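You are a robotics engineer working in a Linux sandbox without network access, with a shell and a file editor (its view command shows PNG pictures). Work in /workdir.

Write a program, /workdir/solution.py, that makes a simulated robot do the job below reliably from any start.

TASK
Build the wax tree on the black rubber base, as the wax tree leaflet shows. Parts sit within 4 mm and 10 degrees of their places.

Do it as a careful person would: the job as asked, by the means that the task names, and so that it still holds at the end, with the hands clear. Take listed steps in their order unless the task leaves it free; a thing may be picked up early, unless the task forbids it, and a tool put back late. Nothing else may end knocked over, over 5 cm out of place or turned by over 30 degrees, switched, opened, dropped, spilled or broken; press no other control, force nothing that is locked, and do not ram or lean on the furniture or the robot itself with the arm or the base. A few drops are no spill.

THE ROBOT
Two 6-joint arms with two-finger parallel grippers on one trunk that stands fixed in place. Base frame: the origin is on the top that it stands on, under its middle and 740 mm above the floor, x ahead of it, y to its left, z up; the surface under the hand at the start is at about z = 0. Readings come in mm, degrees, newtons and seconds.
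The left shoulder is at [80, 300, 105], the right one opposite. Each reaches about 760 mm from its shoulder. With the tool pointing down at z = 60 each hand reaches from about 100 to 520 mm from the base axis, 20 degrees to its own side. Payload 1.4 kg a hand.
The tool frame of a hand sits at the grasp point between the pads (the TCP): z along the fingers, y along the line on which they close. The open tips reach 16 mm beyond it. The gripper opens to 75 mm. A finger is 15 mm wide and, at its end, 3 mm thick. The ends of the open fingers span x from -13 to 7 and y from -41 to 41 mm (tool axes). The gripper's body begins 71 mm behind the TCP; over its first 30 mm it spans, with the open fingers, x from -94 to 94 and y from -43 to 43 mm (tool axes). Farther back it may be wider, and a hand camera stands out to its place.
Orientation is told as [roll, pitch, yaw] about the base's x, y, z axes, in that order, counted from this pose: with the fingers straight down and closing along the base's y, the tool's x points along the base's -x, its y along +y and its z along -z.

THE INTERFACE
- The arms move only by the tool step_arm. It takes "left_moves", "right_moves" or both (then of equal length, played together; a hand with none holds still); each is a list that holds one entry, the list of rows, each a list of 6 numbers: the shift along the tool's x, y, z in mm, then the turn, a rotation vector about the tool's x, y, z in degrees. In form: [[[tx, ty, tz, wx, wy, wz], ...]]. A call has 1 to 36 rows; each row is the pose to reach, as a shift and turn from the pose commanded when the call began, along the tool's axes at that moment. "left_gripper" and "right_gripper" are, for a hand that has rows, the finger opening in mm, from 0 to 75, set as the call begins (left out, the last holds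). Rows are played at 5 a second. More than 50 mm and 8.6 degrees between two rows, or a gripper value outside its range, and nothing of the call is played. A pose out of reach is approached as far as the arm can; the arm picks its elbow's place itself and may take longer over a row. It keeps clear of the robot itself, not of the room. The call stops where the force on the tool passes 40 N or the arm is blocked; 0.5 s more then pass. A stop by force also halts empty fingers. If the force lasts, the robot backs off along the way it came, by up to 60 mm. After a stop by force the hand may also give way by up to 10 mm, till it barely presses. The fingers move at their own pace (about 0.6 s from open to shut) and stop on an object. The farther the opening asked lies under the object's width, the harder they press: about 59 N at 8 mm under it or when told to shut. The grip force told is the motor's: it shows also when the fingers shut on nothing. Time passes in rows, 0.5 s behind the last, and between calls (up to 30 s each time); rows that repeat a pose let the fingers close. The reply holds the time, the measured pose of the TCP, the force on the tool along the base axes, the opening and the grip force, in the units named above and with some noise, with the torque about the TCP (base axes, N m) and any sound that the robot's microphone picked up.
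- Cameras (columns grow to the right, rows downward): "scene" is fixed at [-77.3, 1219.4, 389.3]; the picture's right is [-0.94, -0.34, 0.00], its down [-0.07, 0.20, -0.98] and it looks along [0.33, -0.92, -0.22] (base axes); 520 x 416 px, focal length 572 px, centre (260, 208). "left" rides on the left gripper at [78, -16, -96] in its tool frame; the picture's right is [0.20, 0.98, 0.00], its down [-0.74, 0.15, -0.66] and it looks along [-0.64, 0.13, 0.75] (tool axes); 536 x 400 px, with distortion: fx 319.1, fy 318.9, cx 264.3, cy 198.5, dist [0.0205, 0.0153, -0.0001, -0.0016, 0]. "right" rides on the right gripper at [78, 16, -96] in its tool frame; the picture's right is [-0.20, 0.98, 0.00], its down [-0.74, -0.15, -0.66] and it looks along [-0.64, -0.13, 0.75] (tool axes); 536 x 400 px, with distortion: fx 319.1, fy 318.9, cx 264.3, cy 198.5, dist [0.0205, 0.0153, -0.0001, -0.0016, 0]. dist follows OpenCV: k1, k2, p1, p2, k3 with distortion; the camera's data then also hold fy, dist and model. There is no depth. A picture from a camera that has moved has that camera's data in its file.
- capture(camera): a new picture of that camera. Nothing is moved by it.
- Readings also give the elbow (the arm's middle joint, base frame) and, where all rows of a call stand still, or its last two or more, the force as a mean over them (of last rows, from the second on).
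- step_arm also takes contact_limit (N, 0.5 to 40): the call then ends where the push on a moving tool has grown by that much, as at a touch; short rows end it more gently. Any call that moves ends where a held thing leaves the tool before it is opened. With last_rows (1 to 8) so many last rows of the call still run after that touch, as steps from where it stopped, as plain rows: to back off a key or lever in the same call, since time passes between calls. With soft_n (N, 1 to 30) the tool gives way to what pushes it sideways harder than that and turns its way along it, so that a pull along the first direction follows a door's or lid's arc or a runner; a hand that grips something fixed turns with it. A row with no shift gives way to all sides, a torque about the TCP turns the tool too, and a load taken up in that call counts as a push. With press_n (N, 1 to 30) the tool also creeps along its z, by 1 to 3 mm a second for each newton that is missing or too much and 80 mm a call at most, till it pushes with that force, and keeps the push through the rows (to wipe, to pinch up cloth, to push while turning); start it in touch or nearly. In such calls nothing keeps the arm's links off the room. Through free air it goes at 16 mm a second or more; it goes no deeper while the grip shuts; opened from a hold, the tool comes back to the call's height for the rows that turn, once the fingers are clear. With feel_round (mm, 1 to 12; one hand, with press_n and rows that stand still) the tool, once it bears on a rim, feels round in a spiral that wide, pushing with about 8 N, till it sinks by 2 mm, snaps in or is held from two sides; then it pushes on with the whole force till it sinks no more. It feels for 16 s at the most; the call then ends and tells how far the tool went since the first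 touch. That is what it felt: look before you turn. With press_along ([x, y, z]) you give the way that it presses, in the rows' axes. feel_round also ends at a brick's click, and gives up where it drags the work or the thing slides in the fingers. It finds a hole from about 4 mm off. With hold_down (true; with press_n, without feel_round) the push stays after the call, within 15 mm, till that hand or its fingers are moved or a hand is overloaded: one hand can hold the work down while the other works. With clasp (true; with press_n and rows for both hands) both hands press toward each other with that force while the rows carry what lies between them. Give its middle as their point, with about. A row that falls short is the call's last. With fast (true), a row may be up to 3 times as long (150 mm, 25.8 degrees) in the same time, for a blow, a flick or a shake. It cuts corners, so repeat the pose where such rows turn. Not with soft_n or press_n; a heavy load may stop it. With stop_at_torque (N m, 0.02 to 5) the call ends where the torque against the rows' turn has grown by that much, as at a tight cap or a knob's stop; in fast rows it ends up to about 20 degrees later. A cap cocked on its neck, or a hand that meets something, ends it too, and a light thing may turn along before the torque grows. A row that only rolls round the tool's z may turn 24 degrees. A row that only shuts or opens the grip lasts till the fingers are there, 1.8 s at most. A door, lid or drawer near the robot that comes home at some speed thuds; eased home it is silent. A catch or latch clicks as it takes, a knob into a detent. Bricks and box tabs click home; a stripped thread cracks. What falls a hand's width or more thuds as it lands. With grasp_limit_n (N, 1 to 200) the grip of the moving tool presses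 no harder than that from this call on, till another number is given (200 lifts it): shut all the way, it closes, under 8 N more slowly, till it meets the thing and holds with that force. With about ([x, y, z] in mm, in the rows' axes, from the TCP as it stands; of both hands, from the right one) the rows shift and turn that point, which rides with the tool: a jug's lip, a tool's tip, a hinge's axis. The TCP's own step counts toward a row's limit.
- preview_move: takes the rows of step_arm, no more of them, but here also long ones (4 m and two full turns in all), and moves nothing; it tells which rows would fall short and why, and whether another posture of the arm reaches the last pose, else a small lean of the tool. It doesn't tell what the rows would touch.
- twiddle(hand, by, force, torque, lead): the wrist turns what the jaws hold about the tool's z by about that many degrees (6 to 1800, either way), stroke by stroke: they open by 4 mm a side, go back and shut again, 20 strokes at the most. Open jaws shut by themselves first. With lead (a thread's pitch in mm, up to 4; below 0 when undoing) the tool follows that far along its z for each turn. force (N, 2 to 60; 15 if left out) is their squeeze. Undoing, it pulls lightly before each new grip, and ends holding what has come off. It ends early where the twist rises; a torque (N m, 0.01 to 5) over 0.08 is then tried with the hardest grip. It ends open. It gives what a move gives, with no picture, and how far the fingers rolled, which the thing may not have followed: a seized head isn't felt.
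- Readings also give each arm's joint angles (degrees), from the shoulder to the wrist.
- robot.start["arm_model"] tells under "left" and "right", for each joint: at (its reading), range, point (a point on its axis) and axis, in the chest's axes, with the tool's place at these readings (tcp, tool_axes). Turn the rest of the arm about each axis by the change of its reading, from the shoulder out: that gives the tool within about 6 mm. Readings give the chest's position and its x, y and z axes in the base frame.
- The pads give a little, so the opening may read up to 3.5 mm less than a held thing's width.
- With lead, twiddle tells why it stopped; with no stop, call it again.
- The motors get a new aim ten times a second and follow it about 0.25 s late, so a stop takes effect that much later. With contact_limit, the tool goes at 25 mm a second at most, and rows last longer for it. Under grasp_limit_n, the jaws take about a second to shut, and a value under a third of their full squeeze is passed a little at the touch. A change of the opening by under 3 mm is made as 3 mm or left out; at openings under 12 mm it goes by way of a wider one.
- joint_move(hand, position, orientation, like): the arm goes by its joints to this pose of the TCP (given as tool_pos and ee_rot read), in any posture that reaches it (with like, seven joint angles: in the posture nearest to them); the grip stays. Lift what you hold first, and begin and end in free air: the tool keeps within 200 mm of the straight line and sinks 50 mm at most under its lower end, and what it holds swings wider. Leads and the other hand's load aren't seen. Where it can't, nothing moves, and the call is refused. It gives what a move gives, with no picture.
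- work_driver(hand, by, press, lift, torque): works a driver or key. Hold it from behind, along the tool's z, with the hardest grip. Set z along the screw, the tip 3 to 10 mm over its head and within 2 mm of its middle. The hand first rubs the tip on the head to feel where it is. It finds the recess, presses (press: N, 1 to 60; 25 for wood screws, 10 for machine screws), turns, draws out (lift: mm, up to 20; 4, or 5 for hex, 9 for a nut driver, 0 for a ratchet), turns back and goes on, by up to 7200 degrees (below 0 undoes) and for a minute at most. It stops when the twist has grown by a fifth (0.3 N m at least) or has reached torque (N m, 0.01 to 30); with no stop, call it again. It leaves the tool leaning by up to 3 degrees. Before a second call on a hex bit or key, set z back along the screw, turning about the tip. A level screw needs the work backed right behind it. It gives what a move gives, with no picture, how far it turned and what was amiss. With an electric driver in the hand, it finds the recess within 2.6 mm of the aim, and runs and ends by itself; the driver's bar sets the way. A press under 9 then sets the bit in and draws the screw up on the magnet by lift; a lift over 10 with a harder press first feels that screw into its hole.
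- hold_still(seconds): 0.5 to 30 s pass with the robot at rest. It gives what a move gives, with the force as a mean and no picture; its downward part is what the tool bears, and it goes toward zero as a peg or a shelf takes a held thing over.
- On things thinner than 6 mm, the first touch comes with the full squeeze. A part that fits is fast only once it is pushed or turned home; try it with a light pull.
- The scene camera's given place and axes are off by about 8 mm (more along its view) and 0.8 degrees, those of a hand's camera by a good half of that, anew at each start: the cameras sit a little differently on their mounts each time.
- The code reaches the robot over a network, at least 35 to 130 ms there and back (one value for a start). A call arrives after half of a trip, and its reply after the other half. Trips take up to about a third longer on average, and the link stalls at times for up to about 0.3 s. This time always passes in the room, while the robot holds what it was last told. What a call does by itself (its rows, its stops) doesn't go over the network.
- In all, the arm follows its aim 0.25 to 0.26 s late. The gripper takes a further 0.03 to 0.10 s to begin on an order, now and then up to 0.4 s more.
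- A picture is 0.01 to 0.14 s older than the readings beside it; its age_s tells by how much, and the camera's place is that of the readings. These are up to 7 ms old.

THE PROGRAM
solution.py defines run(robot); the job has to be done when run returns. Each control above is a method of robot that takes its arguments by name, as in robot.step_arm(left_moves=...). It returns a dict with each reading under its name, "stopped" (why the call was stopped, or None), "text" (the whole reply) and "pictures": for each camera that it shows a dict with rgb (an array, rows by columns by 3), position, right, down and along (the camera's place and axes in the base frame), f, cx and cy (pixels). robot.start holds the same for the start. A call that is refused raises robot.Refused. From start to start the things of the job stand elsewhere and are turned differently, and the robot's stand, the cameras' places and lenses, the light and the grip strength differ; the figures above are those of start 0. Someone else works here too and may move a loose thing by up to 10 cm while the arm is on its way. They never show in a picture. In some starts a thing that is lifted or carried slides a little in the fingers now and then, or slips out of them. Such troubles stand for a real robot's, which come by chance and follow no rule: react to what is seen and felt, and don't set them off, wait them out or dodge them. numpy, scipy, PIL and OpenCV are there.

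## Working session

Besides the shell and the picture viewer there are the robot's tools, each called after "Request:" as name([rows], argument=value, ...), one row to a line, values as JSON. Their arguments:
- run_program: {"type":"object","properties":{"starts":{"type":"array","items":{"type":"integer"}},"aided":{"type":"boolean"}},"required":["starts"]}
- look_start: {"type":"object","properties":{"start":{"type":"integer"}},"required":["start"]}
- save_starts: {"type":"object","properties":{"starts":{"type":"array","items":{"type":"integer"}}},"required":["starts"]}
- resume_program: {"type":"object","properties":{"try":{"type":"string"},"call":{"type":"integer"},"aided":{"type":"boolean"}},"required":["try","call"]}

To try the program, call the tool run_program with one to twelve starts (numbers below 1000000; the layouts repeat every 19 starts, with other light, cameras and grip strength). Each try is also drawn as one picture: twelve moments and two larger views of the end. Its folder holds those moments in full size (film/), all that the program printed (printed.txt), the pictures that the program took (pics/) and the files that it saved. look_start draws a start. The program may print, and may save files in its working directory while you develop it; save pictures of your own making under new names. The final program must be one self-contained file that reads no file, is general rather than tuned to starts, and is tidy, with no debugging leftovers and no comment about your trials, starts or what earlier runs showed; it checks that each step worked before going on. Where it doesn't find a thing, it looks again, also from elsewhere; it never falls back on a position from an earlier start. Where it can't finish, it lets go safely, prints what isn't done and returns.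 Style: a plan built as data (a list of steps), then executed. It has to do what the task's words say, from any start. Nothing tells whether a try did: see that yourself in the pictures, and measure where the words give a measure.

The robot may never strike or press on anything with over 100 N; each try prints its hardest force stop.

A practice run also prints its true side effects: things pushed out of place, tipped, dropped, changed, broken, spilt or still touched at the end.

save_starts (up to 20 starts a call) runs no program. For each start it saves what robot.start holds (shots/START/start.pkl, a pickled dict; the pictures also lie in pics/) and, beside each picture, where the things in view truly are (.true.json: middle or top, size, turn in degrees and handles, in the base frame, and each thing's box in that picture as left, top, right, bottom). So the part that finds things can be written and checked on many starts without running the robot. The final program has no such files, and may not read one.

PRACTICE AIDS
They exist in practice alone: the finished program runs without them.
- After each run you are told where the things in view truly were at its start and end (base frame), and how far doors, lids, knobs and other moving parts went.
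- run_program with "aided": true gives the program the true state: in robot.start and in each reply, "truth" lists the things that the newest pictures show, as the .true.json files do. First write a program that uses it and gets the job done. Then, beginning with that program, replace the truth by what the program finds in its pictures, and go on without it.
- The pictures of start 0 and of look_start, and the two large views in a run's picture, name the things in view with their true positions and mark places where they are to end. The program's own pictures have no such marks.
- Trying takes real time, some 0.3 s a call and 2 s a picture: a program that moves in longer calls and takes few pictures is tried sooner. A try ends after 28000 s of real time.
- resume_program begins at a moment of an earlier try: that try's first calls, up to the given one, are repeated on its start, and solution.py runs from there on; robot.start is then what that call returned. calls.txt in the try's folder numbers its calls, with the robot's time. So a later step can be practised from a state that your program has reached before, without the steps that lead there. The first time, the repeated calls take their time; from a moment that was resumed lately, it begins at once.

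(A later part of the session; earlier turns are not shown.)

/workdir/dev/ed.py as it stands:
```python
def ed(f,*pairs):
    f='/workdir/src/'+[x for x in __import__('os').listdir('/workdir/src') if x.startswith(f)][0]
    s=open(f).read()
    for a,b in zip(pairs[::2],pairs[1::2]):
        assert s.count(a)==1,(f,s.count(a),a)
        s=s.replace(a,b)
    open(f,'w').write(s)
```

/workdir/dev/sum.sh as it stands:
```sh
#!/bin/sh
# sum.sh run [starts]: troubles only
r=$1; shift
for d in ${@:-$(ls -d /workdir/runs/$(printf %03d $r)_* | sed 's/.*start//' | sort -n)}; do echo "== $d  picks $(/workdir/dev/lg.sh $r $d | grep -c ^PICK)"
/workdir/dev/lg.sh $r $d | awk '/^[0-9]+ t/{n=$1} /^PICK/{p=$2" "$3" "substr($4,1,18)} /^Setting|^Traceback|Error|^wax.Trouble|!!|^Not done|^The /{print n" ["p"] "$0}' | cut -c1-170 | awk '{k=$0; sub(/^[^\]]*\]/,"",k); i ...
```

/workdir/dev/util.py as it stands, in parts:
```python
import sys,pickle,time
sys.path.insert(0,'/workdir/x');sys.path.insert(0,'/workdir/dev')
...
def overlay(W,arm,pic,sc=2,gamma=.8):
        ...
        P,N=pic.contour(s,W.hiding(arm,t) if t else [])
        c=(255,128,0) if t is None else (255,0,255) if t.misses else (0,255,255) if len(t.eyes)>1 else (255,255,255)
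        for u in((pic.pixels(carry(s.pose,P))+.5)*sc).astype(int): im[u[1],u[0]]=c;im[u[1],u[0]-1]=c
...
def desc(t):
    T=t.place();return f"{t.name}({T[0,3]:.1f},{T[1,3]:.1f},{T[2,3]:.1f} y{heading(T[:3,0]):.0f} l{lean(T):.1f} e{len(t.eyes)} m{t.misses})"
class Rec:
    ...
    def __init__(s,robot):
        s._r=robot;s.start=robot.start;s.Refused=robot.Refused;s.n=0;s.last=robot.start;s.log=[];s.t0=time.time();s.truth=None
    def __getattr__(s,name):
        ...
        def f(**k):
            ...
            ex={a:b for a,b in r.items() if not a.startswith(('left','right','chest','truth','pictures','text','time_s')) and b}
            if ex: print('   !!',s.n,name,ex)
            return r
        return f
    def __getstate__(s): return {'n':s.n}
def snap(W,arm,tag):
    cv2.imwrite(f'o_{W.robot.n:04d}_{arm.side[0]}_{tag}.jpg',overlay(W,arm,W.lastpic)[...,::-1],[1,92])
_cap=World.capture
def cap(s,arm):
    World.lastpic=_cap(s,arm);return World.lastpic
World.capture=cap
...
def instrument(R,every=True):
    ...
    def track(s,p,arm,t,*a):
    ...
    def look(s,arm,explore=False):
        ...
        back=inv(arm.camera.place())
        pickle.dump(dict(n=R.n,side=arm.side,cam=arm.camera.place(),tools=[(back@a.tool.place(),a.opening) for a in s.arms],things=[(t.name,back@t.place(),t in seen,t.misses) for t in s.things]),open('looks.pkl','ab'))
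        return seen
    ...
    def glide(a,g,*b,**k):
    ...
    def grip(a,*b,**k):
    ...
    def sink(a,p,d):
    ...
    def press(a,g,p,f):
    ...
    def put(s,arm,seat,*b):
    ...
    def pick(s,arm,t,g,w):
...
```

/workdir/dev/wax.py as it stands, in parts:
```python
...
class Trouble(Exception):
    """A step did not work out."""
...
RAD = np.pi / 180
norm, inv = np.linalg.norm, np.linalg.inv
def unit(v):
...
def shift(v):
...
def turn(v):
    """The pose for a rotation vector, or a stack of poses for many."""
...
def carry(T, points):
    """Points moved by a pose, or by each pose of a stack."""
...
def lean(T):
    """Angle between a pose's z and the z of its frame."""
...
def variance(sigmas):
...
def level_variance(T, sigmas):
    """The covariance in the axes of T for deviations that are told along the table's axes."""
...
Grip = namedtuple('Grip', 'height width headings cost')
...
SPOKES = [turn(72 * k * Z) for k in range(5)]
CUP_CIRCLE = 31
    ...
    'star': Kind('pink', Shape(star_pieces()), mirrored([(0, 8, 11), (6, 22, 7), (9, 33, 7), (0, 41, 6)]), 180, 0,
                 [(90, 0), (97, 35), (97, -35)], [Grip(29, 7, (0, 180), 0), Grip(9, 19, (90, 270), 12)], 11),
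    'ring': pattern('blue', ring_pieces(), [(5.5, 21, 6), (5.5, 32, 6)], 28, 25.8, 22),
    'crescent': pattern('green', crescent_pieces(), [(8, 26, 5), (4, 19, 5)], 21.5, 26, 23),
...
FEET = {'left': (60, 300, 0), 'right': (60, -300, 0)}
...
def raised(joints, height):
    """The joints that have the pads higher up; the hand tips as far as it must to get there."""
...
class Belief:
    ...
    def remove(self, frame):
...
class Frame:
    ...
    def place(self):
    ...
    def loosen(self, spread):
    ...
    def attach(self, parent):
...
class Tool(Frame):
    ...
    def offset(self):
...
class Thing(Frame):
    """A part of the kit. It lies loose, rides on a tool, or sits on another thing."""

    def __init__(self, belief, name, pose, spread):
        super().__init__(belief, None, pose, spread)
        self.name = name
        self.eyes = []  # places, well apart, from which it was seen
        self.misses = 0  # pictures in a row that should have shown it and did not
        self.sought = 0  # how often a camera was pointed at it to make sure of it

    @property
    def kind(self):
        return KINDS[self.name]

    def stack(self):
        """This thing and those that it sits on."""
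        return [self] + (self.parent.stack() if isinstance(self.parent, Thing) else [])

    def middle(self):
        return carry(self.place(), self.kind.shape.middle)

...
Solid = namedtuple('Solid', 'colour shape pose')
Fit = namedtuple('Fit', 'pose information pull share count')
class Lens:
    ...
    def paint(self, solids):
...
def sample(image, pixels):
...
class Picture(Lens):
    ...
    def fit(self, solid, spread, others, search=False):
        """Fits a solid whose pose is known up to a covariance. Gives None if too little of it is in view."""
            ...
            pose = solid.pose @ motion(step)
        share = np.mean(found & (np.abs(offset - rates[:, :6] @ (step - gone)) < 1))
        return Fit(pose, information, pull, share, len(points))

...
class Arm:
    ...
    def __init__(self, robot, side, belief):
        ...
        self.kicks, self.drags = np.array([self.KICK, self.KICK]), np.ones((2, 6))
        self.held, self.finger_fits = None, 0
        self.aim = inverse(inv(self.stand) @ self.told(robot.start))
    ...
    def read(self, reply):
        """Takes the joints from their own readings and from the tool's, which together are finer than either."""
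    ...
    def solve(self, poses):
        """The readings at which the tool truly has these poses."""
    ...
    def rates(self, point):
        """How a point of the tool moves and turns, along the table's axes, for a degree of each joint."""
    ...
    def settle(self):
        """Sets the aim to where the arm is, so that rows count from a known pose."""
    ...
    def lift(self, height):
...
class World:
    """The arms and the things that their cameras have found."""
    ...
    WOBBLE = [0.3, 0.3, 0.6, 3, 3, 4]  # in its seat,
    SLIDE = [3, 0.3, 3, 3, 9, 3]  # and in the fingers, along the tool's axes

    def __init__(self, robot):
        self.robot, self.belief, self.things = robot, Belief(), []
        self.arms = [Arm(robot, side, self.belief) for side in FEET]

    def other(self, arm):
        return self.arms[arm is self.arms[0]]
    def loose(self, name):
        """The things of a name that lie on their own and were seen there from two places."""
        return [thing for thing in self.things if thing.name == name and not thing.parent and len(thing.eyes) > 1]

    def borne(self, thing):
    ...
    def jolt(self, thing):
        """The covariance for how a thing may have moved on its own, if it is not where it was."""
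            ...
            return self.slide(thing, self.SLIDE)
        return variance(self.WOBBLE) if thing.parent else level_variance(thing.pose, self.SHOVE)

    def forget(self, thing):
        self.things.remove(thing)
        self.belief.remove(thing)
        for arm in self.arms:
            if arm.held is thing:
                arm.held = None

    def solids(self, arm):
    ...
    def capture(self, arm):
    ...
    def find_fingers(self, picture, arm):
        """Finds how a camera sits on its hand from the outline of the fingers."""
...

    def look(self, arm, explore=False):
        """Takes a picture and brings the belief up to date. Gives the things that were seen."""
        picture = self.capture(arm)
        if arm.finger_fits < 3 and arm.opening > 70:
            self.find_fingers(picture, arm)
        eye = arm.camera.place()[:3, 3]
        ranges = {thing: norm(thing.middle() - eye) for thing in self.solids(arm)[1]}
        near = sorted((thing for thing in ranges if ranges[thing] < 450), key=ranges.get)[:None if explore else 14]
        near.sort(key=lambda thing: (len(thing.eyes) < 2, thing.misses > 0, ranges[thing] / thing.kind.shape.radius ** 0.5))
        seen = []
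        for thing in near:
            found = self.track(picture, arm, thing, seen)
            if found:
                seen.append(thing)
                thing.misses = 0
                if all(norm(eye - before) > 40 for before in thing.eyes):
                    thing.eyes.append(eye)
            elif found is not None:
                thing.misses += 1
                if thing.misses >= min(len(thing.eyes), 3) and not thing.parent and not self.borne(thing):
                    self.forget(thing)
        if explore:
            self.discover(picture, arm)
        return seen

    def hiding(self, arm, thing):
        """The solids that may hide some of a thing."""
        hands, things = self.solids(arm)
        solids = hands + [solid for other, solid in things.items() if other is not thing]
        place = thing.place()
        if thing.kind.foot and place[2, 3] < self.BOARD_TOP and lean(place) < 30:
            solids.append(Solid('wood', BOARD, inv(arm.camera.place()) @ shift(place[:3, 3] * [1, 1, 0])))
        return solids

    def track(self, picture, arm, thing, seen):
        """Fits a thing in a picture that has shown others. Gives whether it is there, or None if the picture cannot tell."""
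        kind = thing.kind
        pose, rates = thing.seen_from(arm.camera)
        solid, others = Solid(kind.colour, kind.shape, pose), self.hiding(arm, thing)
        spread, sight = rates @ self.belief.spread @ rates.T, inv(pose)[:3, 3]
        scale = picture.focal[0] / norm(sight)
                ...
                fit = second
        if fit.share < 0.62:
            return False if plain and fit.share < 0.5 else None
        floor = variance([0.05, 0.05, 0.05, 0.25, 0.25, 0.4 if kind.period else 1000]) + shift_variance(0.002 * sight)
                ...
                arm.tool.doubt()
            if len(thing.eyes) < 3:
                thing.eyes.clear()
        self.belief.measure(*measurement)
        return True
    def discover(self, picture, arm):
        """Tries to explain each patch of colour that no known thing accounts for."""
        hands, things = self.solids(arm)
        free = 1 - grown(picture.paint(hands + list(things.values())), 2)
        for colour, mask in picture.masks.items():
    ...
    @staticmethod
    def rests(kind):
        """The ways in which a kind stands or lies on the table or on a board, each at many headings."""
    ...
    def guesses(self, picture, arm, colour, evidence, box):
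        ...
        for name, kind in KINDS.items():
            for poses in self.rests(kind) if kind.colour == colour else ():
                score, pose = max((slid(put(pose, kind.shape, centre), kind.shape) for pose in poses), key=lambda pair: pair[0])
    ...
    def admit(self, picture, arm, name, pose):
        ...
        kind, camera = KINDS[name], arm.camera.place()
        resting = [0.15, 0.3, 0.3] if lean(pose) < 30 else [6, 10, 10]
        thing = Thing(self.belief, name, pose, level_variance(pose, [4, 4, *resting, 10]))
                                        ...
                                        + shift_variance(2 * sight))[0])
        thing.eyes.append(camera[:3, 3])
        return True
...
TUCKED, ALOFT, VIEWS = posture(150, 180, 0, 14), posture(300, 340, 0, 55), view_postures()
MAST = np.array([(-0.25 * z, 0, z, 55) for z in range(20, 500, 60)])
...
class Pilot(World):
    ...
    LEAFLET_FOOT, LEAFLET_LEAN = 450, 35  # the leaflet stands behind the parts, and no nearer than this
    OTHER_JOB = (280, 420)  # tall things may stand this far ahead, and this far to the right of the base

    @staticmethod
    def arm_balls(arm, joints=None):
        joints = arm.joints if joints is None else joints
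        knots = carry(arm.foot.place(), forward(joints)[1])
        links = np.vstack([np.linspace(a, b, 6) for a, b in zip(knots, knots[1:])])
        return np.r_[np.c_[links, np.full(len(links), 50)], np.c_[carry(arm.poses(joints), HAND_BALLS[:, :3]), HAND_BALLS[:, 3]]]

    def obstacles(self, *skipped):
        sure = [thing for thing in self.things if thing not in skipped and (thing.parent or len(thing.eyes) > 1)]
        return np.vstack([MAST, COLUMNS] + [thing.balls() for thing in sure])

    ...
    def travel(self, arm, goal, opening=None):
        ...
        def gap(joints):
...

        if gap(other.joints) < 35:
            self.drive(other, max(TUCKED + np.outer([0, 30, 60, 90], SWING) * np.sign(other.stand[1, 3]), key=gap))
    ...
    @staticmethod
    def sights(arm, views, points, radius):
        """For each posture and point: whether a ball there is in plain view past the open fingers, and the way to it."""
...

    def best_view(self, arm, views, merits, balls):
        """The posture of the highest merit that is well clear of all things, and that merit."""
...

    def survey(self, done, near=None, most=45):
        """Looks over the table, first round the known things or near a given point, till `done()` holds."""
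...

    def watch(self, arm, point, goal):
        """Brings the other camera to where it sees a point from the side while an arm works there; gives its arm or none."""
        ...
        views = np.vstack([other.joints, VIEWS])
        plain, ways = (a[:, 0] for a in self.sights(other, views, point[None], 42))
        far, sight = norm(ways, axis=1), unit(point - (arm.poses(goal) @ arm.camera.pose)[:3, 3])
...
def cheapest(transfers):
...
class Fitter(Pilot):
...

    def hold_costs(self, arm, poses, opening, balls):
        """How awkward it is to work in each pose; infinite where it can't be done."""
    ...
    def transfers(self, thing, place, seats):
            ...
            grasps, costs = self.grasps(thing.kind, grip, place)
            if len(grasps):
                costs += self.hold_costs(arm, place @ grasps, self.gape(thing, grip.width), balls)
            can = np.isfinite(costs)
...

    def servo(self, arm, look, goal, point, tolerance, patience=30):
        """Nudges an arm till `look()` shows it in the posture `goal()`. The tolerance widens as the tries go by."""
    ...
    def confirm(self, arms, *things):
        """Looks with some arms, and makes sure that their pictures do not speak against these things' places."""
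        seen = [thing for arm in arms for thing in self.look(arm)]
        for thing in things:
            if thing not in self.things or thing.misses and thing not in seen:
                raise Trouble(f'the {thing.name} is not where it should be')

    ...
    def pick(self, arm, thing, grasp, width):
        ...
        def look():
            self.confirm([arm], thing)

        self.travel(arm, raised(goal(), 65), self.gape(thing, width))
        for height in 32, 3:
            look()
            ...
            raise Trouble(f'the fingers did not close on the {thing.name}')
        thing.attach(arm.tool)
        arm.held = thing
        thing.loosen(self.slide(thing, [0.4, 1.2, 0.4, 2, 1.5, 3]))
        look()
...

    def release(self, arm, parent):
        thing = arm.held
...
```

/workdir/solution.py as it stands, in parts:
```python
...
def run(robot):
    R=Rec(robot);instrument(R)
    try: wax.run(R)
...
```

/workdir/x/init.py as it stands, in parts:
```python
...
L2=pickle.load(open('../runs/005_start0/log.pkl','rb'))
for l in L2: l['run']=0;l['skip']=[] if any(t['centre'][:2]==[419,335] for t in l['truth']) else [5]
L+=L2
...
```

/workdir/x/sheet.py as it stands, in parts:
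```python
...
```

```bash
cd /workdir/dev && export OMP_NUM_THREADS=1 OPENBLAS_NUM_THREADS=1 && python3 - <<'E'
from ed import ed
ed('b_',"""[(90, 0), (97, 35), (97, -35)], [Grip(29, 7, (0, 180), 0), Grip(9, 19, (90, 270), 12)], 11),""",
"""[(90, 0), (97, 35), (97, -35)],
                 [Grip(29, 7, (0, 180), 0), Grip(9, 19, (-22, 22, 158, 202), 8), Grip(33, 30, (90, 270), 20)], 11),""")
ed('d_',"""        self.eyes = []  # places, well apart, from which it was seen
        self.misses = 0  # pictures in a row that should have shown it and did not
        self.sought = 0  # how often a camera was pointed at it to make sure of it
""","""        self.sights, self.misses = [], []  # directions, well apart, in which it was seen, and has been missed since
        self.tries = []  # the tool's poses on it in which a hand has set out to take it
""","""    def stack(self):""","""    @property
    def proven(self):
        return self.parent is not None or len(self.sights) > 1

    def note(self, directions, eye):
        way = unit(self.middle() - eye)
        if all(way @ before < self.APART for before in directions):
            directions.append(way)

    def stack(self):""","""sits on another thing.\"\"\"
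""","""sits on another thing.\"\"\"

    APART = np.cos(13 * RAD)
""")
ed('e_',"""        share = np.mean(found & (np.abs(offset - rates[:, :6] @ (step - gone)) < 1))
        return Fit(pose, information, pull, share, len(points))""",
"""        hits = found & (np.abs(offset - rates[:, :6] @ (step - gone)) < 1)
        shaded = (sample(self.rgb, (pixels - 2 * outward)[None])[0].max(1) < 40) & (solid.colour != 'black')
        return Fit(pose, information, pull, hits.mean() / (1 - min(np.mean(shaded & ~hits), 0.2)), len(points))""")
s=open('/workdir/src/g_world.py').read()
a=s.index("    def look(self");b=s.index("    def hiding")
s=s[:a]+'''    def look(self, arm, explore=False):
        """Takes a picture and brings the belief up to date. Tells for the things that it could judge whether they are there."""
        picture = self.capture(arm)
        if arm.finger_fits < 3 and arm.opening > 70:
            self.find_fingers(picture, arm)
        eye = arm.camera.place()[:3, 3]
        ranges = {thing: norm(thing.middle() - eye) for thing in self.solids(arm)[1]}
        near = sorted((thing for thing in ranges if ranges[thing] < 450), key=ranges.get)[:None if explore else 16]
        near.sort(key=lambda thing: (not thing.proven, len(thing.misses), ranges[thing] / thing.kind.shape.radius ** 0.5))
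        verdicts = {}
        for thing in near:
            verdict = self.track(picture, arm, thing, list(filter(verdicts.get, verdicts)))
            if verdict is not None:
                verdicts[thing] = verdict
                self.judge(thing, verdict, eye)
        for older, thing in itertools.combinations(list(self.things), 2):
            double = thing.kind.colour == older.kind.colour and not thing.proven and not older.misses
            if double and norm(thing.middle() - older.middle()) < 0.7 * older.kind.shape.radius:
                self.forget(thing)
        if explore:
            self.discover(picture, arm)
            self.follow_base(picture, arm)
        return verdicts

    def judge(self, thing, seen, eye):
        """Notes whether a thing was seen. One that is missed from several sides is gone, unless what bears it has moved."""
        if seen:
            thing.misses.clear()
            thing.note(thing.sights, eye)
        elif not any(below.misses for below in thing.stack()[1:]):
            thing.note(thing.misses, eye)
            if len(thing.misses) > thing.proven + bool(thing.parent) and not self.borne(thing) and not isinstance(thing.parent, Tool):
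                self.forget(thing)

    def follow_base(self, picture, arm):
        """If the base has turned up elsewhere, moves the tree there and turns it till its colours agree with a picture."""
        bases = self.loose('base')
        if len(bases) < 2 or not bases[0].misses:
            return
        old, new = bases[0], bases[-1]
        tree, seen = self.borne(old), inv(arm.camera.place()) @ new.pose

        def agreement(yaw):
            solids = [Solid(thing.kind.colour, thing.kind.shape, seen @ turn(yaw * Z) @ inv(old.pose) @ thing.place()) for thing in tree]
            return sum(cv2.mean(picture.likeness[solid.colour], picture.paint([solid]))[0] for solid in solids) - abs(yaw) / 3000

        new.pose = shift(new.pose[:3, 3] - old.pose[:3, 3]) @ old.pose
        seen = inv(arm.camera.place()) @ new.pose
        new.pose = new.pose @ turn(max(range(-180, 180, 4), key=agreement) * Z)
        for thing in tree:
            thing.misses.clear()
            if thing.parent is old:
                thing.parent = new
        self.forget(old)

'''+s[b:]
s=s.replace("tree, seen = self.borne(old), inv(arm.camera.place()) @ new.pose\n","new.pose = shift(new.pose[:3, 3] - old.pose[:3, 3]) @ old.pose\n        tree, seen = self.borne(old), inv(arm.camera.place()) @ new.pose\n").replace("""        new.pose = shift(new.pose[:3, 3] - old.pose[:3, 3]) @ old.pose
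        seen = inv(arm.camera.place()) @ new.pose
""","")
open('/workdir/src/g_world.py','w').write(s)
ed('g_',"SLIDE = [3, 0.3, 3, 3, 9, 3]","SLIDE = [3, 0.5, 3, 3, 9, 3]",
"""        self.arms = [Arm(robot, side, self.belief) for side in FEET]
""","""        self.arms = [Arm(robot, side, self.belief) for side in FEET]
        self.losses = []  # where things have gone missing
""",
"not thing.parent and len(thing.eyes) > 1]","not thing.parent and thing.proven]",
"""        return variance(self.WOBBLE) if thing.parent else level_variance(thing.pose, self.SHOVE)
""","""        if thing.parent:
            return variance(self.WOBBLE)
        steady = not thing.kind.foot and lean(thing.pose) < 30
        return level_variance(thing.pose, self.SHOVE) + (not steady) * variance(self.WOBBLE)
""",
"""        self.things.remove(thing)
        self.belief.remove(thing)
        for arm in self.arms:
            if arm.held is thing:
                arm.held = None
""","""        if thing in self.things:
            self.losses += [thing.middle()] * thing.proven
            self.things.remove(thing)
            self.belief.remove(thing)
""",
"""        if fit.share < 0.62:
""","""        if fit.share < (0.62 if thing.proven else 0.75):
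""",
"""            if len(thing.eyes) < 3:
                thing.eyes.clear()
""","""            if not thing.proven:
                thing.sights.clear()
""",
"picture.paint(hands + list(things.values()))","picture.paint(hands + [solid for thing, solid in things.items() if not thing.misses])",
"else [6, 10, 10]","else [9, 14, 14]",
"thing.eyes.append(camera[:3, 3])","thing.note(thing.sights, camera[:3, 3])")
s=open('/workdir/src/h_pilot.py').read()
a=s.index("    def survey(self");b=s.index("    def watch")
s=s[:a]+'''    def survey(self, found):
        """Looks over the table till `found()` holds and no thing is in doubt; first where things were lost or are known to be."""
        fresh = np.ones(len(TABLE))
        for _ in range(self.MOST_VIEWS):
            doubtful = [thing for thing in self.things if (thing.misses or not thing.proven) and len(thing.misses) < 3
                        and not isinstance(thing.parent, Tool) and not any(below.misses for below in thing.stack()[1:])]
            if found() and not any(thing.proven for thing in doubtful):
                break
            anchors = self.losses or [thing.middle() for thing in self.things if thing.proven] or [self.arms[0].tool.place()[:3, 3]]
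            away = norm((TABLE[:, None] - anchors)[..., :2], axis=-1).min(1)
            weights = np.r_[fresh / (1 + (away / 130) ** 4) * (not found()), [3 + 12 * thing.proven for thing in doubtful]]
            options = []
            for arm in self.arms if self.loose('base') else self.arms[:1]:
                stride = norm((VIEWS - arm.joints) * [1, 1, 1, 0.5, 0.5, 0.3], axis=1)
                some = (stride > 12) & (self.dice.random(len(VIEWS)) < 0.33)
                merits = self.coverage(arm, VIEWS[some], doubtful) @ weights / (1 + (stride[some] / 70) ** 2)
                balls = np.r_[self.obstacles(arm.held), self.arm_balls(self.other(arm), TUCKED)]
                options.append((*self.best_view(arm, VIEWS[some], merits * (0.3 if arm.held else 1), balls), arm))
            merit, view, arm = max(options, key=lambda option: option[0])
            if not merit:
                break
            self.travel(arm, view, None if arm.held else 75)
            covered, verdicts = self.coverage(arm, arm.joints[None], doubtful)[0], self.look(arm, explore=True)
            fresh *= 1 - 0.8 * covered[:len(TABLE)]
            for thing, share in zip(doubtful, covered[len(TABLE):]):
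                if share > 0.5 and thing not in verdicts:
                    self.judge(thing, False, arm.camera.place()[:3, 3])
        for thing in [thing for thing in self.things if not thing.proven]:
            self.forget(thing)
        if found():
            self.losses.clear()

'''+s[b:]
open('/workdir/src/h_pilot.py','w').write(s)
ed('h_',"""    def best_view(self""","""    def coverage(self, arm, views, things):
        \"\"\"How well, from 0 to 1, each posture shows each spot of the table, and each of some things from a new side.\"\"\"
        plain, ways = self.in_sight(arm, views, np.vstack([TABLE] + [thing.middle() for thing in things]), 22)
        far = norm(ways, axis=-1)
        shares = plain * np.clip((420 - far) / 130, 0, 1) * np.clip(-2.5 * ways[..., 2] / far - 0.8, 0, 1)
        for i, thing in enumerate(things, len(TABLE)):
            for before in thing.misses + thing.sights * (not thing.proven):
                shares[:, i] *= ways[:, i] @ before < (Thing.APART - 0.02) * far[:, i]
        return shares

    def best_view(self""","def sights(arm","def in_sight(arm","self.sights(other","self.in_sight(other",
"""        sure = [thing for thing in self.things if thing not in skipped and (thing.parent or len(thing.eyes) > 1)]
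        return np.vstack([MAST, COLUMNS] + [thing.balls() for thing in sure])""",
"""        return np.vstack([MAST, COLUMNS] + [thing.balls() for thing in self.things if thing is not skipped])""",
"def obstacles(self, *skipped)","def obstacles(self, skipped=None)",
"""to the right of the base

""","""to the right of the base
    MOST_VIEWS = 45

    def __init__(self, robot):
        super().__init__(robot)
        self.dice = np.random.default_rng(0)

""","if gap(other.joints) < 35:","if gap(other.joints) < 50:")
ed('i_',"""        seen = [thing for arm in arms for thing in self.look(arm)]
        for thing in things:
            if thing not in self.things or thing.misses and thing not in seen:
""","""        verdicts = [self.look(arm) for arm in arms]
        for thing in things:
            if thing not in self.things or {verdict[thing] for verdict in verdicts if thing in verdict} == {False}:
""","""            if len(grasps):
""","""            for tried in thing.tries:
                costs += 8 * np.exp(-((grasps - tried)[:, :3, :3] ** 2).sum((1, 2)) * 2)
            if len(grasps):
""","""        self.travel(arm, raised(goal(), 65), self.gape(thing, width))
""","""        thing.tries.append(grasp)
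        self.travel(arm, raised(goal(), 65), self.gape(thing, width))
""")
E
cat > /workdir/src/j_plan.py <<'E'
# ---------------------------------------------------------------- the job

Step = namedtuple('Step', 'title part count seats')  # the seats are poses on the top part of the trunk

CUPS = [spoke @ shift([0, CUP_CIRCLE, 3.4]) for spoke in SPOKES]
PLAN = [
    Step('set the sprue button into the base', 'button', 1, [shift(8.1 * Z)]),
    Step('set the first wheel on the button', 'wheel', 1, [shift(30 * Z) @ turn(yaw * Z) for yaw in range(0, 72, 6)]),
    Step('set the rings into the first wheel', 'ring', 5, CUPS),
    Step('set the second wheel on the first', 'wheel', 1, [shift(46 * Z)]),
    Step('set the crescents into the second wheel', 'crescent', 5, CUPS),
    Step('set the third wheel on the second', 'wheel', 1, [shift(46 * Z)]),
    Step('set the drops into the third wheel', 'drop', 5, CUPS),
    Step('set the star on top', 'star', 1, [shift(46 * Z) @ spoke for spoke in SPOKES]),
]


class Builder(Fitter):
    """Works through a plan, and sets right what goes wrong on the way."""

    WELL_SEATED, SEATED = (2.5, 2.5, 10, 6), (4, 4, 10, 10)  # bounds for `Seat.offset`
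    SPARE_TRIES = 16

    def __init__(self, robot, plan):
        super().__init__(robot)
        self.left, self.trunk = list(plan), []

    def top(self):
        """The highest part of the trunk that a finished step has set, or else the base."""
        if not self.trunk and not self.loose('base'):
            raise Trouble('the base is nowhere to be seen')
        return self.trunk[-1] if self.trunk else max(self.loose('base'), key=lambda base: len(base.sights))

    def missing(self, steps):
        """How many of the things that some steps need have not been found."""
        wanted = Counter(['base'] + [step.part for step in steps for _ in range(step.count)])
        return wanted - Counter(thing.name for thing in self.things
                                if thing.proven and thing not in self.trunk and (thing.parent or not thing.misses))

    def outlook(self, seat):
        """How awkward the patterns of the later steps will be if this step's part goes into a seat."""
        cost = 0
        for step in self.left[1:]:
            seats = [Seat(seat.parent, seat.pose @ pose) for pose in step.seats]
            if step.count == 1:
                seat = seats[0]
            elif self.loose(step.part):
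                parts = sorted(self.loose(step.part), key=lambda thing: thing.pose[0, 3])
                thing = parts[len(parts) // 2]
                cost += sum(min(transfer.cost, 60) ** 2 / 30 for transfer in self.transfers(thing, thing.pose, seats))
        return cost

    def choose(self, step, things, seats):
        """The next transfer: the easiest where there is a choice, and the hardest first where all have to be made."""
        table = [self.transfers(thing, thing.place(), seats) for thing in things]
        by_seat, by_thing = ([best for best in map(cheapest, rows) if best.cost < np.inf] for rows in (zip(*table), table))
        if not by_seat:
            return cheapest(self.relay(thing, seats) for thing in things)
        if step.count > 1:
            return max(by_seat + by_thing, key=lambda transfer: transfer.cost)
        return min(by_seat, key=lambda transfer: transfer.cost + (len(by_seat) > 1 and self.outlook(transfer.seat)))

    def fetch(self, step, things, seats):
        if not things:
            raise Trouble(f'no {step.part} is to be seen')
        transfer = self.choose(step, things, seats)
        if transfer.cost == np.inf:
            raise Trouble(f'no hand can bring a {step.part} to its seat')
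        self.pick(transfer.arm, transfer.thing, transfer.grasp, transfer.width)
        self.deliver(transfer.arm, [transfer.seat])

    def advance(self, step):
        """Sets one more part of a step, or sets one again that is askew. Gives the step's parts once all sit well."""
        top = self.top()
        seats = [Seat(top, pose) for pose in step.seats]
        sitting = {thing: min(seats, key=lambda seat: sum(seat.offset(thing)))
                   for thing in self.things if thing.parent is top and thing.name == step.part}
        askew = [thing for thing, seat in sitting.items()
                 if np.greater(seat.offset(thing), self.WELL_SEATED if len(thing.tries) < 3 else self.SEATED).any()]
        free = [seat for seat in seats if not any(seat is taken for taken in sitting.values())]
        holders = [arm for arm in self.arms if arm.held]
        if holders:
            self.deliver(holders[0], free)
        elif len(sitting) < step.count:
            self.fetch(step, self.loose(step.part), free)
        elif askew:
            self.fetch(step, askew[:1], [sitting[askew[0]]])
        else:
            return list(sitting)
        return []

    def recover(self):
        """Gets the hands clear after a mishap, and feels whether they still hold anything."""
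        for arm in self.arms:
            if arm.held:
                arm.grip(0)
                arm.held.loosen(self.jolt(arm.held))
                if arm.opening < 2:
                    self.forget(arm.held)
                    arm.held = None
            if self.clearance(arm, arm.joints[None], arm.opening, self.obstacles(arm.held))[0] < 15 or arm.tool.place()[2, 3] < 70:
                arm.lift(45)
            self.look(arm, explore=True)

    def do(self, step):
        troubled = False
        for _ in range(step.count + self.SPARE_TRIES):
            try:
                if troubled:
                    troubled = False
                    self.recover()
                self.survey(lambda: not self.missing([step] if self.spots else self.left))
                parts = self.advance(step)
                if parts:
                    self.trunk += parts * (step.count == 1)
                    return True
            except (Trouble, self.robot.Refused) as trouble:
                print(f'Trying again to {step.title}: {trouble}.')
                troubled = True
        return False

    def build(self):
        for arm in self.arms:
            arm.settle()
            self.look(arm, explore=True)
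        while self.left and self.do(self.left[0]):
            self.left.pop(0)
        for arm in self.arms:
            self.travel(arm, TUCKED)


def run(robot):
    builder = Builder(robot, PLAN)
    builder.build()
E
python3 - <<'E'
from ed import ed
ed('i_',"""    def hold_costs(""","""    def __init__(self, robot):
        super().__init__(robot)
        self.spots = []  # where parts were taken off the bare table

    def hold_costs(""",
"""    def servo(self""","""    def rests(self, thing, pose):
        \"\"\"Seats on free spots of the table that have a thing as in a pose, but at all headings.\"\"\"
        balls, shape = self.obstacles(thing), thing.kind.shape
        pose = shift(-np.r_[carry(pose, shape.middle)[:2], carry(pose, shape.points)[:, 2].min()]) @ pose
        spots = self.spots + [thing.middle() * [1, 1, 0]] * self.on_table(thing)
        return [Seat(None, shift(spot) @ turn(yaw * Z) @ pose) for spot in spots[-5:] for yaw in range(0, 360, 30)
                if (norm(balls[:, :3] - spot, axis=1) - balls[:, 3]).min() > shape.radius]

    @staticmethod
    def on_table(thing):
        return not thing.parent and bool(carry(thing.pose, thing.kind.shape.points)[:, 2].min() < 3)

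    def relay(self, thing, seats):
        \"\"\"The transfer to the place on the table from which a thing is best brought to one of its seats.\"\"\"
        firsts = self.transfers(thing, thing.place(), self.rests(thing, thing.place()))
        return cheapest(first._replace(cost=first.cost + cheapest(self.transfers(thing, first.seat.pose, seats)).cost)
                        for first in firsts if first.cost < np.inf)

    def servo(self""",
"""        thing.attach(arm.tool)
""","""        self.spots += [thing.middle() * [1, 1, 0]] * self.on_table(thing)
        thing.attach(arm.tool)
""",
"""    def release(self""","""    def deliver(self, arm, seats):
        \"\"\"Brings the held thing to the easiest of some seats. If this grasp is no good for that, it goes on the table.\"\"\"
        thing = arm.held

        def best(choices):
            return cheapest(self.delivery(arm, thing, inv(thing.pose)[None], 0, arm.opening, seat, self.obstacles(thing))
                            for seat in choices)

        arm.deliveries += 1
        transfer = best(seats if arm.deliveries < 4 else [])
        if transfer.cost == np.inf and arm.deliveries > 1:
            transfer = best(self.rests(thing, np.eye(4)))
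        if transfer.cost == np.inf and arm.deliveries > 1:
            transfer = best(self.rests(thing, thing.place()))
        if transfer.cost == np.inf:
            raise Trouble(f'the {thing.name} sits badly in the hand')
        if transfer.seat.parent:
            self.put(arm, transfer.seat)
        else:
            self.lay(arm, transfer.seat.pose)

    def release(self""","        arm.held = thing\n","        arm.held, arm.deliveries = thing, 0\n",
"""        self.confirm([arm], thing)
        arm.glide(raised(arm.solve(pose""","""        self.look(arm)
        arm.glide(raised(arm.solve(pose""")
ed('f_',"self.held, self.finger_fits = None, 0","self.held, self.deliveries, self.finger_fits = None, 0, 0")
ed('g_',"def rests(kind)","def resting_poses(kind)","in self.rests(kind)","in self.resting_poses(kind)")
s=open('util.py').read()
s=s.replace("(0,255,255) if len(t.eyes)>1","(0,255,255) if t.proven").replace("e{len(t.eyes)} m{t.misses}","e{len(t.sights)} m{len(t.misses)}").replace("t in seen,t.misses)","seen.get(t),len(t.misses))")
s=s.replace("            if ex: print('   !!',s.n,name,ex)\n","""            if ex: print('   !!',s.n,name,ex)
            tx=[l for l in r['text'].splitlines() if not l.startswith(('left_','right_','chest','time_s','truth'))]
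            if tx and name=='step_arm': print('   !!',s.n,tx)
            for t in r.get('truth') or []:
                if 'base' in t['name'] or 'board' in t['name']:
                    p=np.array(t['middle']);q=s.where.get(t['name'],p)
                    if norm(p-q)>1.9: print('   !! moved',s.n,t['name'],q,p)
                    s.where[t['name']]=p
""").replace("s.truth=None","s.truth=None;s.where={}")
open('util.py','w').write(s)
E
sed -i 's/\^Setting/^Trying/' sum.sh; sh build.sh; python3 -c "import wax"; grep -n "eyes\|sought" wax.py | head; head -c 600 ../shots/0/pics/*left*.true.json 2>/dev/null || ls ../shots/0
```

```text
1525:            self.confirm(eyes, thing, seat.parent)
1549:        eyes = [arm] + self.watch(arm, carry(seat.place(), (depth + 5) * Z), entry())
1567:        self.confirm(eyes)
{"time_s": 0.0, "things": [{"name": "rubber sprue base", "centre": [385.0, 41.0, 13.0], "size": [110.0, 110.0, 26.0], "yaw": 142.0, "tilt": 0, "foot_top_z": [0.0, 26.0]}, {"name": "wax sprue button", "centre": [147.0, 178.0, 21.0], "size": [19.0, 19.0, 41.0], "yaw": -57.0, "tilt": 0, "foot_top_z": [0.0, 41.0]}, {"name": "wax runner wheel", "centre": [281.0, 267.0, 29.0], "size": [68.0, 66.0, 57.0], "yaw": -57.0, "tilt": 0, "foot_top_z": [0.0, 57.0]}, {"name": "wax ring pattern", "centre": [292.0, -172.0, 24.0], "size": [21.0, 8.0, 38.0], "yaw": -96.0, "tilt": 0, "foot_top_z": [5.0, 43.0]}, {"n
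```

```bash
cd /workdir/dev && python3 - <<'E'
s=open('util.py').read()
s=s.replace("t['middle']","t['centre']").replace("            if tx and name=='step_arm': print('   !!',s.n,tx)\n","""            key=re.sub(r'[-0-9.]','',str(tx)[:150])
            if tx and name=='step_arm' and (key not in s.where or 'short' in key): print('   !!',s.n,str(tx)[:400]);s.where[key]=1
""").replace("import sys,pickle,time","import sys,pickle,time,re").replace("dict(n=R.n,side=arm.side,cam=","dict(n=R.n,truth=R.truth,side=arm.side,cam=")
s+='''
def variants(R):
    orl=Fitter.release;rng=np.random.default_rng(int(time.time()))
    def release(s,arm,parent):
        t=arm.held
        if t.kind.foot and parent:
            v='ABC'[rng.integers(3)];print('VARIANT',v);seat=World.focus[1];h=seat.offset(t)[1];tip=t.pose[:3,3]
            if v=='C':
                way=arm.rates(tip)[:3,1]
                if (h-1.5)*norm(way[:2])<-way[2]*.6: arm.sink(tip,h-1.5)
                else: arm.press(raised(arm.joints,1.5-h),tip,0)
                s.shake(parent);s.look(arm);s.look(s.other(arm))
            if v=='B':
                o=arm.opening;arm.grip(o+3.3);arm.opening=o
        orl(s,arm,parent)
    Fitter.release=release
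'''
open('util.py','w').write(s)
E
sed -i 's/instrument(R)$/instrument(R);variants(R)/' ../solution.py; cat ../solution.py
```

```text
import sys; sys.path.insert(0,'/workdir/dev')
from util import *
import traceback
def run(robot):
    R=Rec(robot);instrument(R);variants(R)
    try: wax.run(R)
    except Exception: traceback.print_exc(file=sys.stdout)
    print('\n'*60+' '*3000)
```

Request:
run_program(starts=[9,10,11,12,13,14], aided=true)

```text
start 9: the program ran to its end; ended at 265 s after 221 calls; force stops 0; side effects: none; picture: runs/020_start9/film.png
truly, at the start (base frame, mm): rubber sprue base middle [349.0, 256.0, 13.0], turned 74.0 degrees; wax sprue button middle [271.0, 239.0, 9.0], turned -104.0 degrees; wax runner wheel middle [137.0, 475.0, 29.0], turned 146.0 degrees; wax ring pattern middle [271.0, 60.0, 24.0], turned -90.0 degrees; wax ring pattern middle [317.0, 60.0, 24.0], turned -90.0 degrees; wax ring pattern middle [363.0, 61.0, 24.0], turned -90.0 degrees; wax ring pattern middle [409.0, 61.0, 24.0], turned -90.0 degrees; wax ring pattern middle [455.0, 61.0, 24.0], turned -90.0 degrees; wax runner wheel middle [250.0, 499.0, 29.0], turned -46.0 degrees; wax crescent pattern middle [317.0, 110.0, 20.0], turned -90.0 degrees; wax crescent pattern middle [363.0, 111.0, 20.0], turned -90.0 degrees; wax crescent pattern middle [409.0, 111.0, 20.0], turned -90.0 degrees; wax crescent pattern middle [455.0, 111.0, 20.0], turned -90.0 degrees; wax runner wheel middle [413.0, 585.0, 29.0], turned 151.0 degrees; wax drop pattern middle [248.0, 388.0, 24.0], turned -83.0 degrees; wax drop pattern middle [294.0, 393.0, 24.0], turned -83.0 degrees
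truly, at the end (base frame, mm): rubber sprue base middle [349.0, 256.0, 13.0], turned 74.0 degrees; wax sprue button middle [276.0, 237.0, 10.0], turned 138.0 degrees; wax runner wheel middle [137.0, 475.0, 29.0], turned 146.0 degrees; wax ring pattern middle [271.0, 60.0, 24.0], turned -90.0 degrees; wax ring pattern middle [317.0, 60.0, 24.0], turned -90.0 degrees; wax ring pattern middle [363.0, 61.0, 24.0], turned -90.0 degrees; wax ring pattern middle [409.0, 61.0, 24.0], turned -90.0 degrees; wax ring pattern middle [455.0, 61.0, 24.0], turned -90.0 degrees; wax runner wheel middle [250.0, 499.0, 29.0], turned -46.0 degrees; wax crescent pattern middle [317.0, 110.0, 20.0], turned -90.0 degrees; wax crescent pattern middle [363.0, 111.0, 20.0], turned -90.0 degrees; wax crescent pattern middle [409.0, 111.0, 20.0], turned -90.0 degrees; wax crescent pattern middle [455.0, 111.0, 20.0], turned -90.0 degrees; wax runner wheel middle [413.0, 585.0, 29.0], turned 151.0 degrees; wax drop pattern middle [248.0, 388.0, 24.0], turned -83.0 degrees; wax drop pattern middle [294.0, 393.0, 24.0], turned -83.0 degrees

start 10: the program ran to its end; ended at 663 s after 451 calls; force stops 0; side effects: none; picture: runs/020_start10/film.png
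truly, at the start (base frame, mm): rubber sprue base middle [424.0, -14.0, 13.0], turned 165.0 degrees; wax sprue button middle [128.0, -64.0, 21.0], turned -172.0 degrees; wax runner wheel middle [215.0, 311.0, 29.0], turned 51.0 degrees; wax ring pattern middle [256.0, -217.0, 24.0], turned -87.0 degrees; wax ring pattern middle [302.0, -215.0, 24.0], turned -87.0 degrees; wax ring pattern middle [348.0, -213.0, 24.0], turned -87.0 degrees; wax ring pattern middle [394.0, -211.0, 24.0], turned -87.0 degrees; wax ring pattern middle [440.0, -208.0, 24.0], turned -87.0 degrees; wax runner wheel middle [176.0, 154.0, 29.0], turned -105.0 degrees; wax crescent pattern middle [254.0, -167.0, 20.0], turned -87.0 degrees; wax crescent pattern middle [300.0, -165.0, 20.0], turned -87.0 degrees; wax crescent pattern middle [346.0, -163.0, 20.0], turned -87.0 degrees; wax crescent pattern middle [391.0, -161.0, 20.0], turned -87.0 degrees; wax crescent pattern middle [437.0, -159.0, 20.0], turned -87.0 degrees; wax runner wheel middle [304.0, 30.0, 29.0], turned 98.0 degrees; wax drop pattern middle [286.0, 183.0, 24.0], turned -100.0 degrees
truly, at the end (base frame, mm): rubber sprue base middle [425.0, -14.0, 13.0], turned 166.0 degrees; wax sprue button middle [425.0, -14.0, 29.0], turned 89.0 degrees; wax runner wheel middle [190.0, 154.0, 29.0], turned 96.0 degrees; wax ring pattern middle [256.0, -217.0, 24.0], turned -87.0 degrees; wax ring pattern middle [302.0, -215.0, 24.0], turned -87.0 degrees; wax ring pattern middle [348.0, -213.0, 24.0], turned -87.0 degrees; wax ring pattern middle [394.0, -211.0, 24.0], turned -87.0 degrees; wax ring pattern middle [440.0, -208.0, 24.0], turned -87.0 degrees; wax runner wheel middle [395.0, -23.0, 44.0], turned -152.0 degrees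; wax crescent pattern middle [254.0, -167.0, 20.0], turned -87.0 degrees; wax crescent pattern middle [300.0, -165.0, 20.0], turned -87.0 degrees; wax crescent pattern middle [346.0, -163.0, 20.0], turned -87.0 degrees; wax crescent pattern middle [391.0, -161.0, 20.0], turned -87.0 degrees; wax crescent pattern middle [437.0, -159.0, 20.0], turned -87.0 degrees; wax runner wheel middle [304.0, 30.0, 29.0], turned 98.0 degrees; wax drop pattern middle [286.0, 183.0, 24.0], turned -100.0 degrees

start 11: the program ran to its end; ended at 1264 s after 1007 calls; force stops 0; side effects: none; picture: runs/020_start11/film.png
truly, at the start (base frame, mm): rubber sprue base middle [334.0, -17.0, 13.0], turned 18.0 degrees; wax sprue button middle [122.0, -23.0, 21.0], turned -92.0 degrees; wax runner wheel middle [100.0, 132.0, 29.0], turned 34.0 degrees; wax ring pattern middle [208.0, -306.0, 24.0], turned -67.0 degrees; wax ring pattern middle [250.0, -288.0, 24.0], turned -67.0 degrees; wax ring pattern middle [293.0, -270.0, 24.0], turned -67.0 degrees; wax ring pattern middle [335.0, -253.0, 24.0], turned -67.0 degrees; wax ring pattern middle [378.0, -235.0, 24.0], turned -67.0 degrees; wax runner wheel middle [281.0, 264.0, 29.0], turned 96.0 degrees; wax crescent pattern middle [189.0, -260.0, 20.0], turned -67.0 degrees; wax crescent pattern middle [231.0, -242.0, 20.0], turned -67.0 degrees; wax crescent pattern middle [274.0, -224.0, 20.0], turned -67.0 degrees; wax crescent pattern middle [316.0, -207.0, 20.0], turned -67.0 degrees; wax crescent pattern middle [358.0, -189.0, 20.0], turned -67.0 degrees; wax runner wheel middle [407.0, 283.0, 29.0], turned 159.0 degrees; wax drop pattern middle [258.0, 100.0, 24.0], turned -90.0 degrees
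truly, at the end (base frame, mm): rubber sprue base middle [334.0, -17.0, 13.0], turned 18.0 degrees; wax runner wheel middle [333.0, -20.0, 158.0], turned -32.0 degrees; wax runner wheel middle [337.0, -16.0, 112.0], turned 111.0 degrees; wax drop pattern middle [356.0, -41.0, 151.0], turned -140.0 degrees; wax drop pattern middle [304.0, -10.0, 151.0], turned -105.0 degrees; wax drop pattern middle [362.0, -5.0, 151.0], turned -63.0 degrees; wax drop pattern middle [319.0, -45.0, 151.0], turned -36.0 degrees; wax drop pattern middle [334.0, 14.0, 151.0], turned 4.0 degrees; wax star pattern middle [334.0, -18.0, 199.0], turned -137.0 degrees; wide pattern board middle [284.0, -247.0, 7.0], turned -67.0 degrees; pronged bar middle [350.0, -374.0, 9.0], turned 0.0 degrees; pronged bar middle [350.0, -430.0, 9.0], turned 0.0 degrees; pronged bar middle [350.0, -486.0, 9.0], turned 0.0 degrees; narrow pattern board middle [352.0, 100.0, 7.0], turned -90.0 degrees; sprue block middle [225.0, -30.0, 9.0], turned -90.0 degrees; plating rack frame middle [390.0, -660.0, 108.0], turned -90.0 degrees

start 12: the program ran to its end; ended at 1308 s after 1047 calls; force stops 0; side effects: none; picture: runs/020_start12/film.png
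truly, at the start (base frame, mm): rubber sprue base middle [343.0, -28.0, 13.0], turned -34.0 degrees; wax sprue button middle [463.0, -49.0, 21.0], turned 102.0 degrees; wax runner wheel middle [80.0, 148.0, 29.0], turned 94.0 degrees; wax ring pattern middle [215.0, -285.0, 24.0], turned -66.0 degrees; wax ring pattern middle [257.0, -266.0, 24.0], turned -66.0 degrees; wax ring pattern middle [299.0, -247.0, 24.0], turned -66.0 degrees; wax ring pattern middle [341.0, -228.0, 24.0], turned -66.0 degrees; wax ring pattern middle [383.0, -209.0, 24.0], turned -66.0 degrees; wax runner wheel middle [323.0, 281.0, 29.0], turned 12.0 degrees; wax crescent pattern middle [195.0, -239.0, 20.0], turned -66.0 degrees; wax crescent pattern middle [237.0, -220.0, 20.0], turned -66.0 degrees; wax crescent pattern middle [278.0, -201.0, 20.0], turned -66.0 degrees; wax crescent pattern middle [320.0, -182.0, 20.0], turned -66.0 degrees; wax crescent pattern middle [362.0, -163.0, 20.0], turned -66.0 degrees; wax runner wheel middle [580.0, 247.0, 29.0], turned -88.0 degrees; wax drop pattern middle [227.0, 138.0, 24.0], turned -87.0 degrees
truly, at the end (base frame, mm): rubber sprue base middle [288.0, -61.0, 13.0], turned -45.0 degrees; wax sprue button middle [288.0, -61.0, 28.0], turned 104.0 degrees; wax runner wheel middle [285.0, -62.0, 112.0], turned -55.0 degrees; wax ring pattern middle [315.0, -76.0, 60.0], turned -121.0 degrees; wax ring pattern middle [280.0, -91.0, 60.0], turned -38.0 degrees; wax ring pattern middle [276.0, -30.0, 60.0], turned -177.0 degrees; wax ring pattern middle [257.0, -64.0, 60.0], turned -131.0 degrees; wax runner wheel middle [284.0, -61.0, 66.0], turned -86.0 degrees; wax crescent pattern middle [262.0, -41.0, 102.0], turned -114.0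 degrees; wax crescent pattern middle [295.0, -90.0, 102.0], turned 24.0 degrees; wax crescent pattern middle [262.0, -77.0, 102.0], turned 121.0 degrees; wax runner wheel middle [285.0, -59.0, 158.0], turned -128.0 degrees; wax drop pattern middle [264.0, -40.0, 151.0], turned -124.0 degrees; wax drop pattern middle [297.0, -92.0, 151.0], turned -163.0 degrees; wax drop pattern middle [318.0, -64.0, 151.0], turned -93.0 degrees; wax drop pattern middle [262.0, -78.0, 151.0], turned -56.0 degrees

start 13: the program ran to its end; ended at 1298 s after 1015 calls; force stops 0; side effects: none; picture: runs/020_start13/film.png
truly, at the start (base frame, mm): rubber sprue base middle [349.0, 88.0, 13.0], turned -100.0 degrees; wax sprue button middle [191.0, -34.0, 21.0], turned -41.0 degrees; wax runner wheel middle [140.0, 201.0, 29.0], turned -47.0 degrees; wax ring pattern middle [136.0, -158.0, 24.0], turned -87.0 degrees; wax ring pattern middle [182.0, -155.0, 24.0], turned -87.0 degrees; wax ring pattern middle [228.0, -153.0, 24.0], turned -87.0 degrees; wax ring pattern middle [274.0, -150.0, 24.0], turned -87.0 degrees; wax ring pattern middle [320.0, -148.0, 24.0], turned -87.0 degrees; wax runner wheel middle [232.0, 328.0, 29.0], turned 63.0 degrees; wax crescent pattern middle [133.0, -108.0, 20.0], turned -87.0 degrees; wax crescent pattern middle [179.0, -105.0, 20.0], turned -87.0 degrees; wax crescent pattern middle [225.0, -103.0, 20.0], turned -87.0 degrees; wax crescent pattern middle [271.0, -101.0, 20.0], turned -87.0 degrees; wax crescent pattern middle [317.0, -98.0, 20.0], turned -87.0 degrees; wax runner wheel middle [384.0, 316.0, 29.0], turned 95.0 degrees; wax drop pattern middle [395.0, 203.0, 24.0], turned -87.0 degrees
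truly, at the end (base frame, mm): rubber sprue base middle [349.0, 88.0, 13.0], turned -100.0 degrees; wax runner wheel middle [346.0, 88.0, 158.0], turned -75.0 degrees; wax ring pattern middle [318.0, 79.0, 60.0], turned -81.0 degrees; wax runner wheel middle [346.0, 87.0, 112.0], turned -76.0 degrees; wax crescent pattern middle [377.0, 76.0, 102.0], turned -109.0 degrees; wax crescent pattern middle [318.0, 80.0, 102.0], turned -76.0 degrees; wax runner wheel middle [348.0, 85.0, 66.0], turned -4.0 degrees; wax drop pattern middle [349.0, 56.0, 151.0], turned -7.0 degrees; wax drop pattern middle [334.0, 114.0, 151.0], turned -145.0 degrees; wax drop pattern middle [379.0, 77.0, 151.0], turned -111.0 degrees; wax drop pattern middle [370.0, 112.0, 151.0], turned -39.0 degrees; wax drop pattern middle [320.0, 79.0, 151.0], turned -74.0 degrees; wax star pattern middle [349.0, 88.0, 199.0], turned 139.0 degrees; pronged bar middle [350.0, -330.0, 9.0], turned 0.0 degrees; pronged bar middle [350.0, -274.0, 9.0], turned 0.0 degrees; pronged bar middle [350.0, -386.0, 9.0], turned 0.0 degrees

start 14: the program ran to its end; ended at 1318 s after 1149 calls; force stops 0; side effects: none; picture: runs/020_start14/film.png
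truly, at the start (base frame, mm): rubber sprue base middle [392.0, 84.0, 13.0], turned 64.0 degrees; wax sprue button middle [443.0, 400.0, 21.0], turned 79.0 degrees; wax runner wheel middle [219.0, 320.0, 29.0], turned -69.0 degrees; wax ring pattern middle [222.0, -123.0, 24.0], turned -84.0 degrees; wax ring pattern middle [268.0, -118.0, 24.0], turned -84.0 degrees; wax ring pattern middle [314.0, -113.0, 24.0], turned -84.0 degrees; wax ring pattern middle [360.0, -109.0, 24.0], turned -84.0 degrees; wax ring pattern middle [405.0, -104.0, 24.0], turned -84.0 degrees; wax runner wheel middle [345.0, 308.0, 29.0], turned 171.0 degrees; wax crescent pattern middle [217.0, -73.0, 20.0], turned -84.0 degrees; wax crescent pattern middle [263.0, -68.0, 20.0], turned -84.0 degrees; wax crescent pattern middle [309.0, -64.0, 20.0], turned -84.0 degrees; wax crescent pattern middle [354.0, -59.0, 20.0], turned -84.0 degrees; wax crescent pattern middle [400.0, -54.0, 20.0], turned -84.0 degrees; wax runner wheel middle [511.0, 370.0, 29.0], turned 71.0 degrees; wax drop pattern middle [258.0, 200.0, 24.0], turned -90.0 degrees
truly, at the end (base frame, mm): rubber sprue base middle [392.0, 84.0, 13.0], turned 64.0 degrees; wax sprue button middle [392.0, 84.0, 28.0], turned 37.0 degrees; wax runner wheel middle [391.0, 81.0, 112.0], turned -17.0 degrees; wax ring pattern middle [383.0, 113.0, 60.0], turned -164.0 degrees; wax ring pattern middle [382.0, 54.0, 60.0], turned 169.0 degrees; wax ring pattern middle [417.0, 67.0, 60.0], turned 60.0 degrees; wax ring pattern middle [360.0, 81.0, 60.0], turned -89.0 degrees; wax runner wheel middle [391.0, 87.0, 66.0], turned -159.0 degrees; wax crescent pattern middle [382.0, 54.0, 102.0], turned -14.0 degrees; wax crescent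 pattern middle [382.0, 113.0, 102.0], turned 19.0 degrees; wax crescent pattern middle [417.0, 66.0, 102.0], turned -124.0 degrees; wax crescent pattern middle [361.0, 83.0, 102.0], turned -88.0 degrees; wax runner wheel middle [394.0, 82.0, 158.0], turned 55.0 degrees; wax drop pattern middle [418.0, 102.0, 151.0], turned -54.0 degrees; wax drop pattern middle [362.0, 81.0, 151.0], turned -84.0 degrees; wax drop pattern middle [419.0, 65.0, 151.0], turned -116.0 degrees
```

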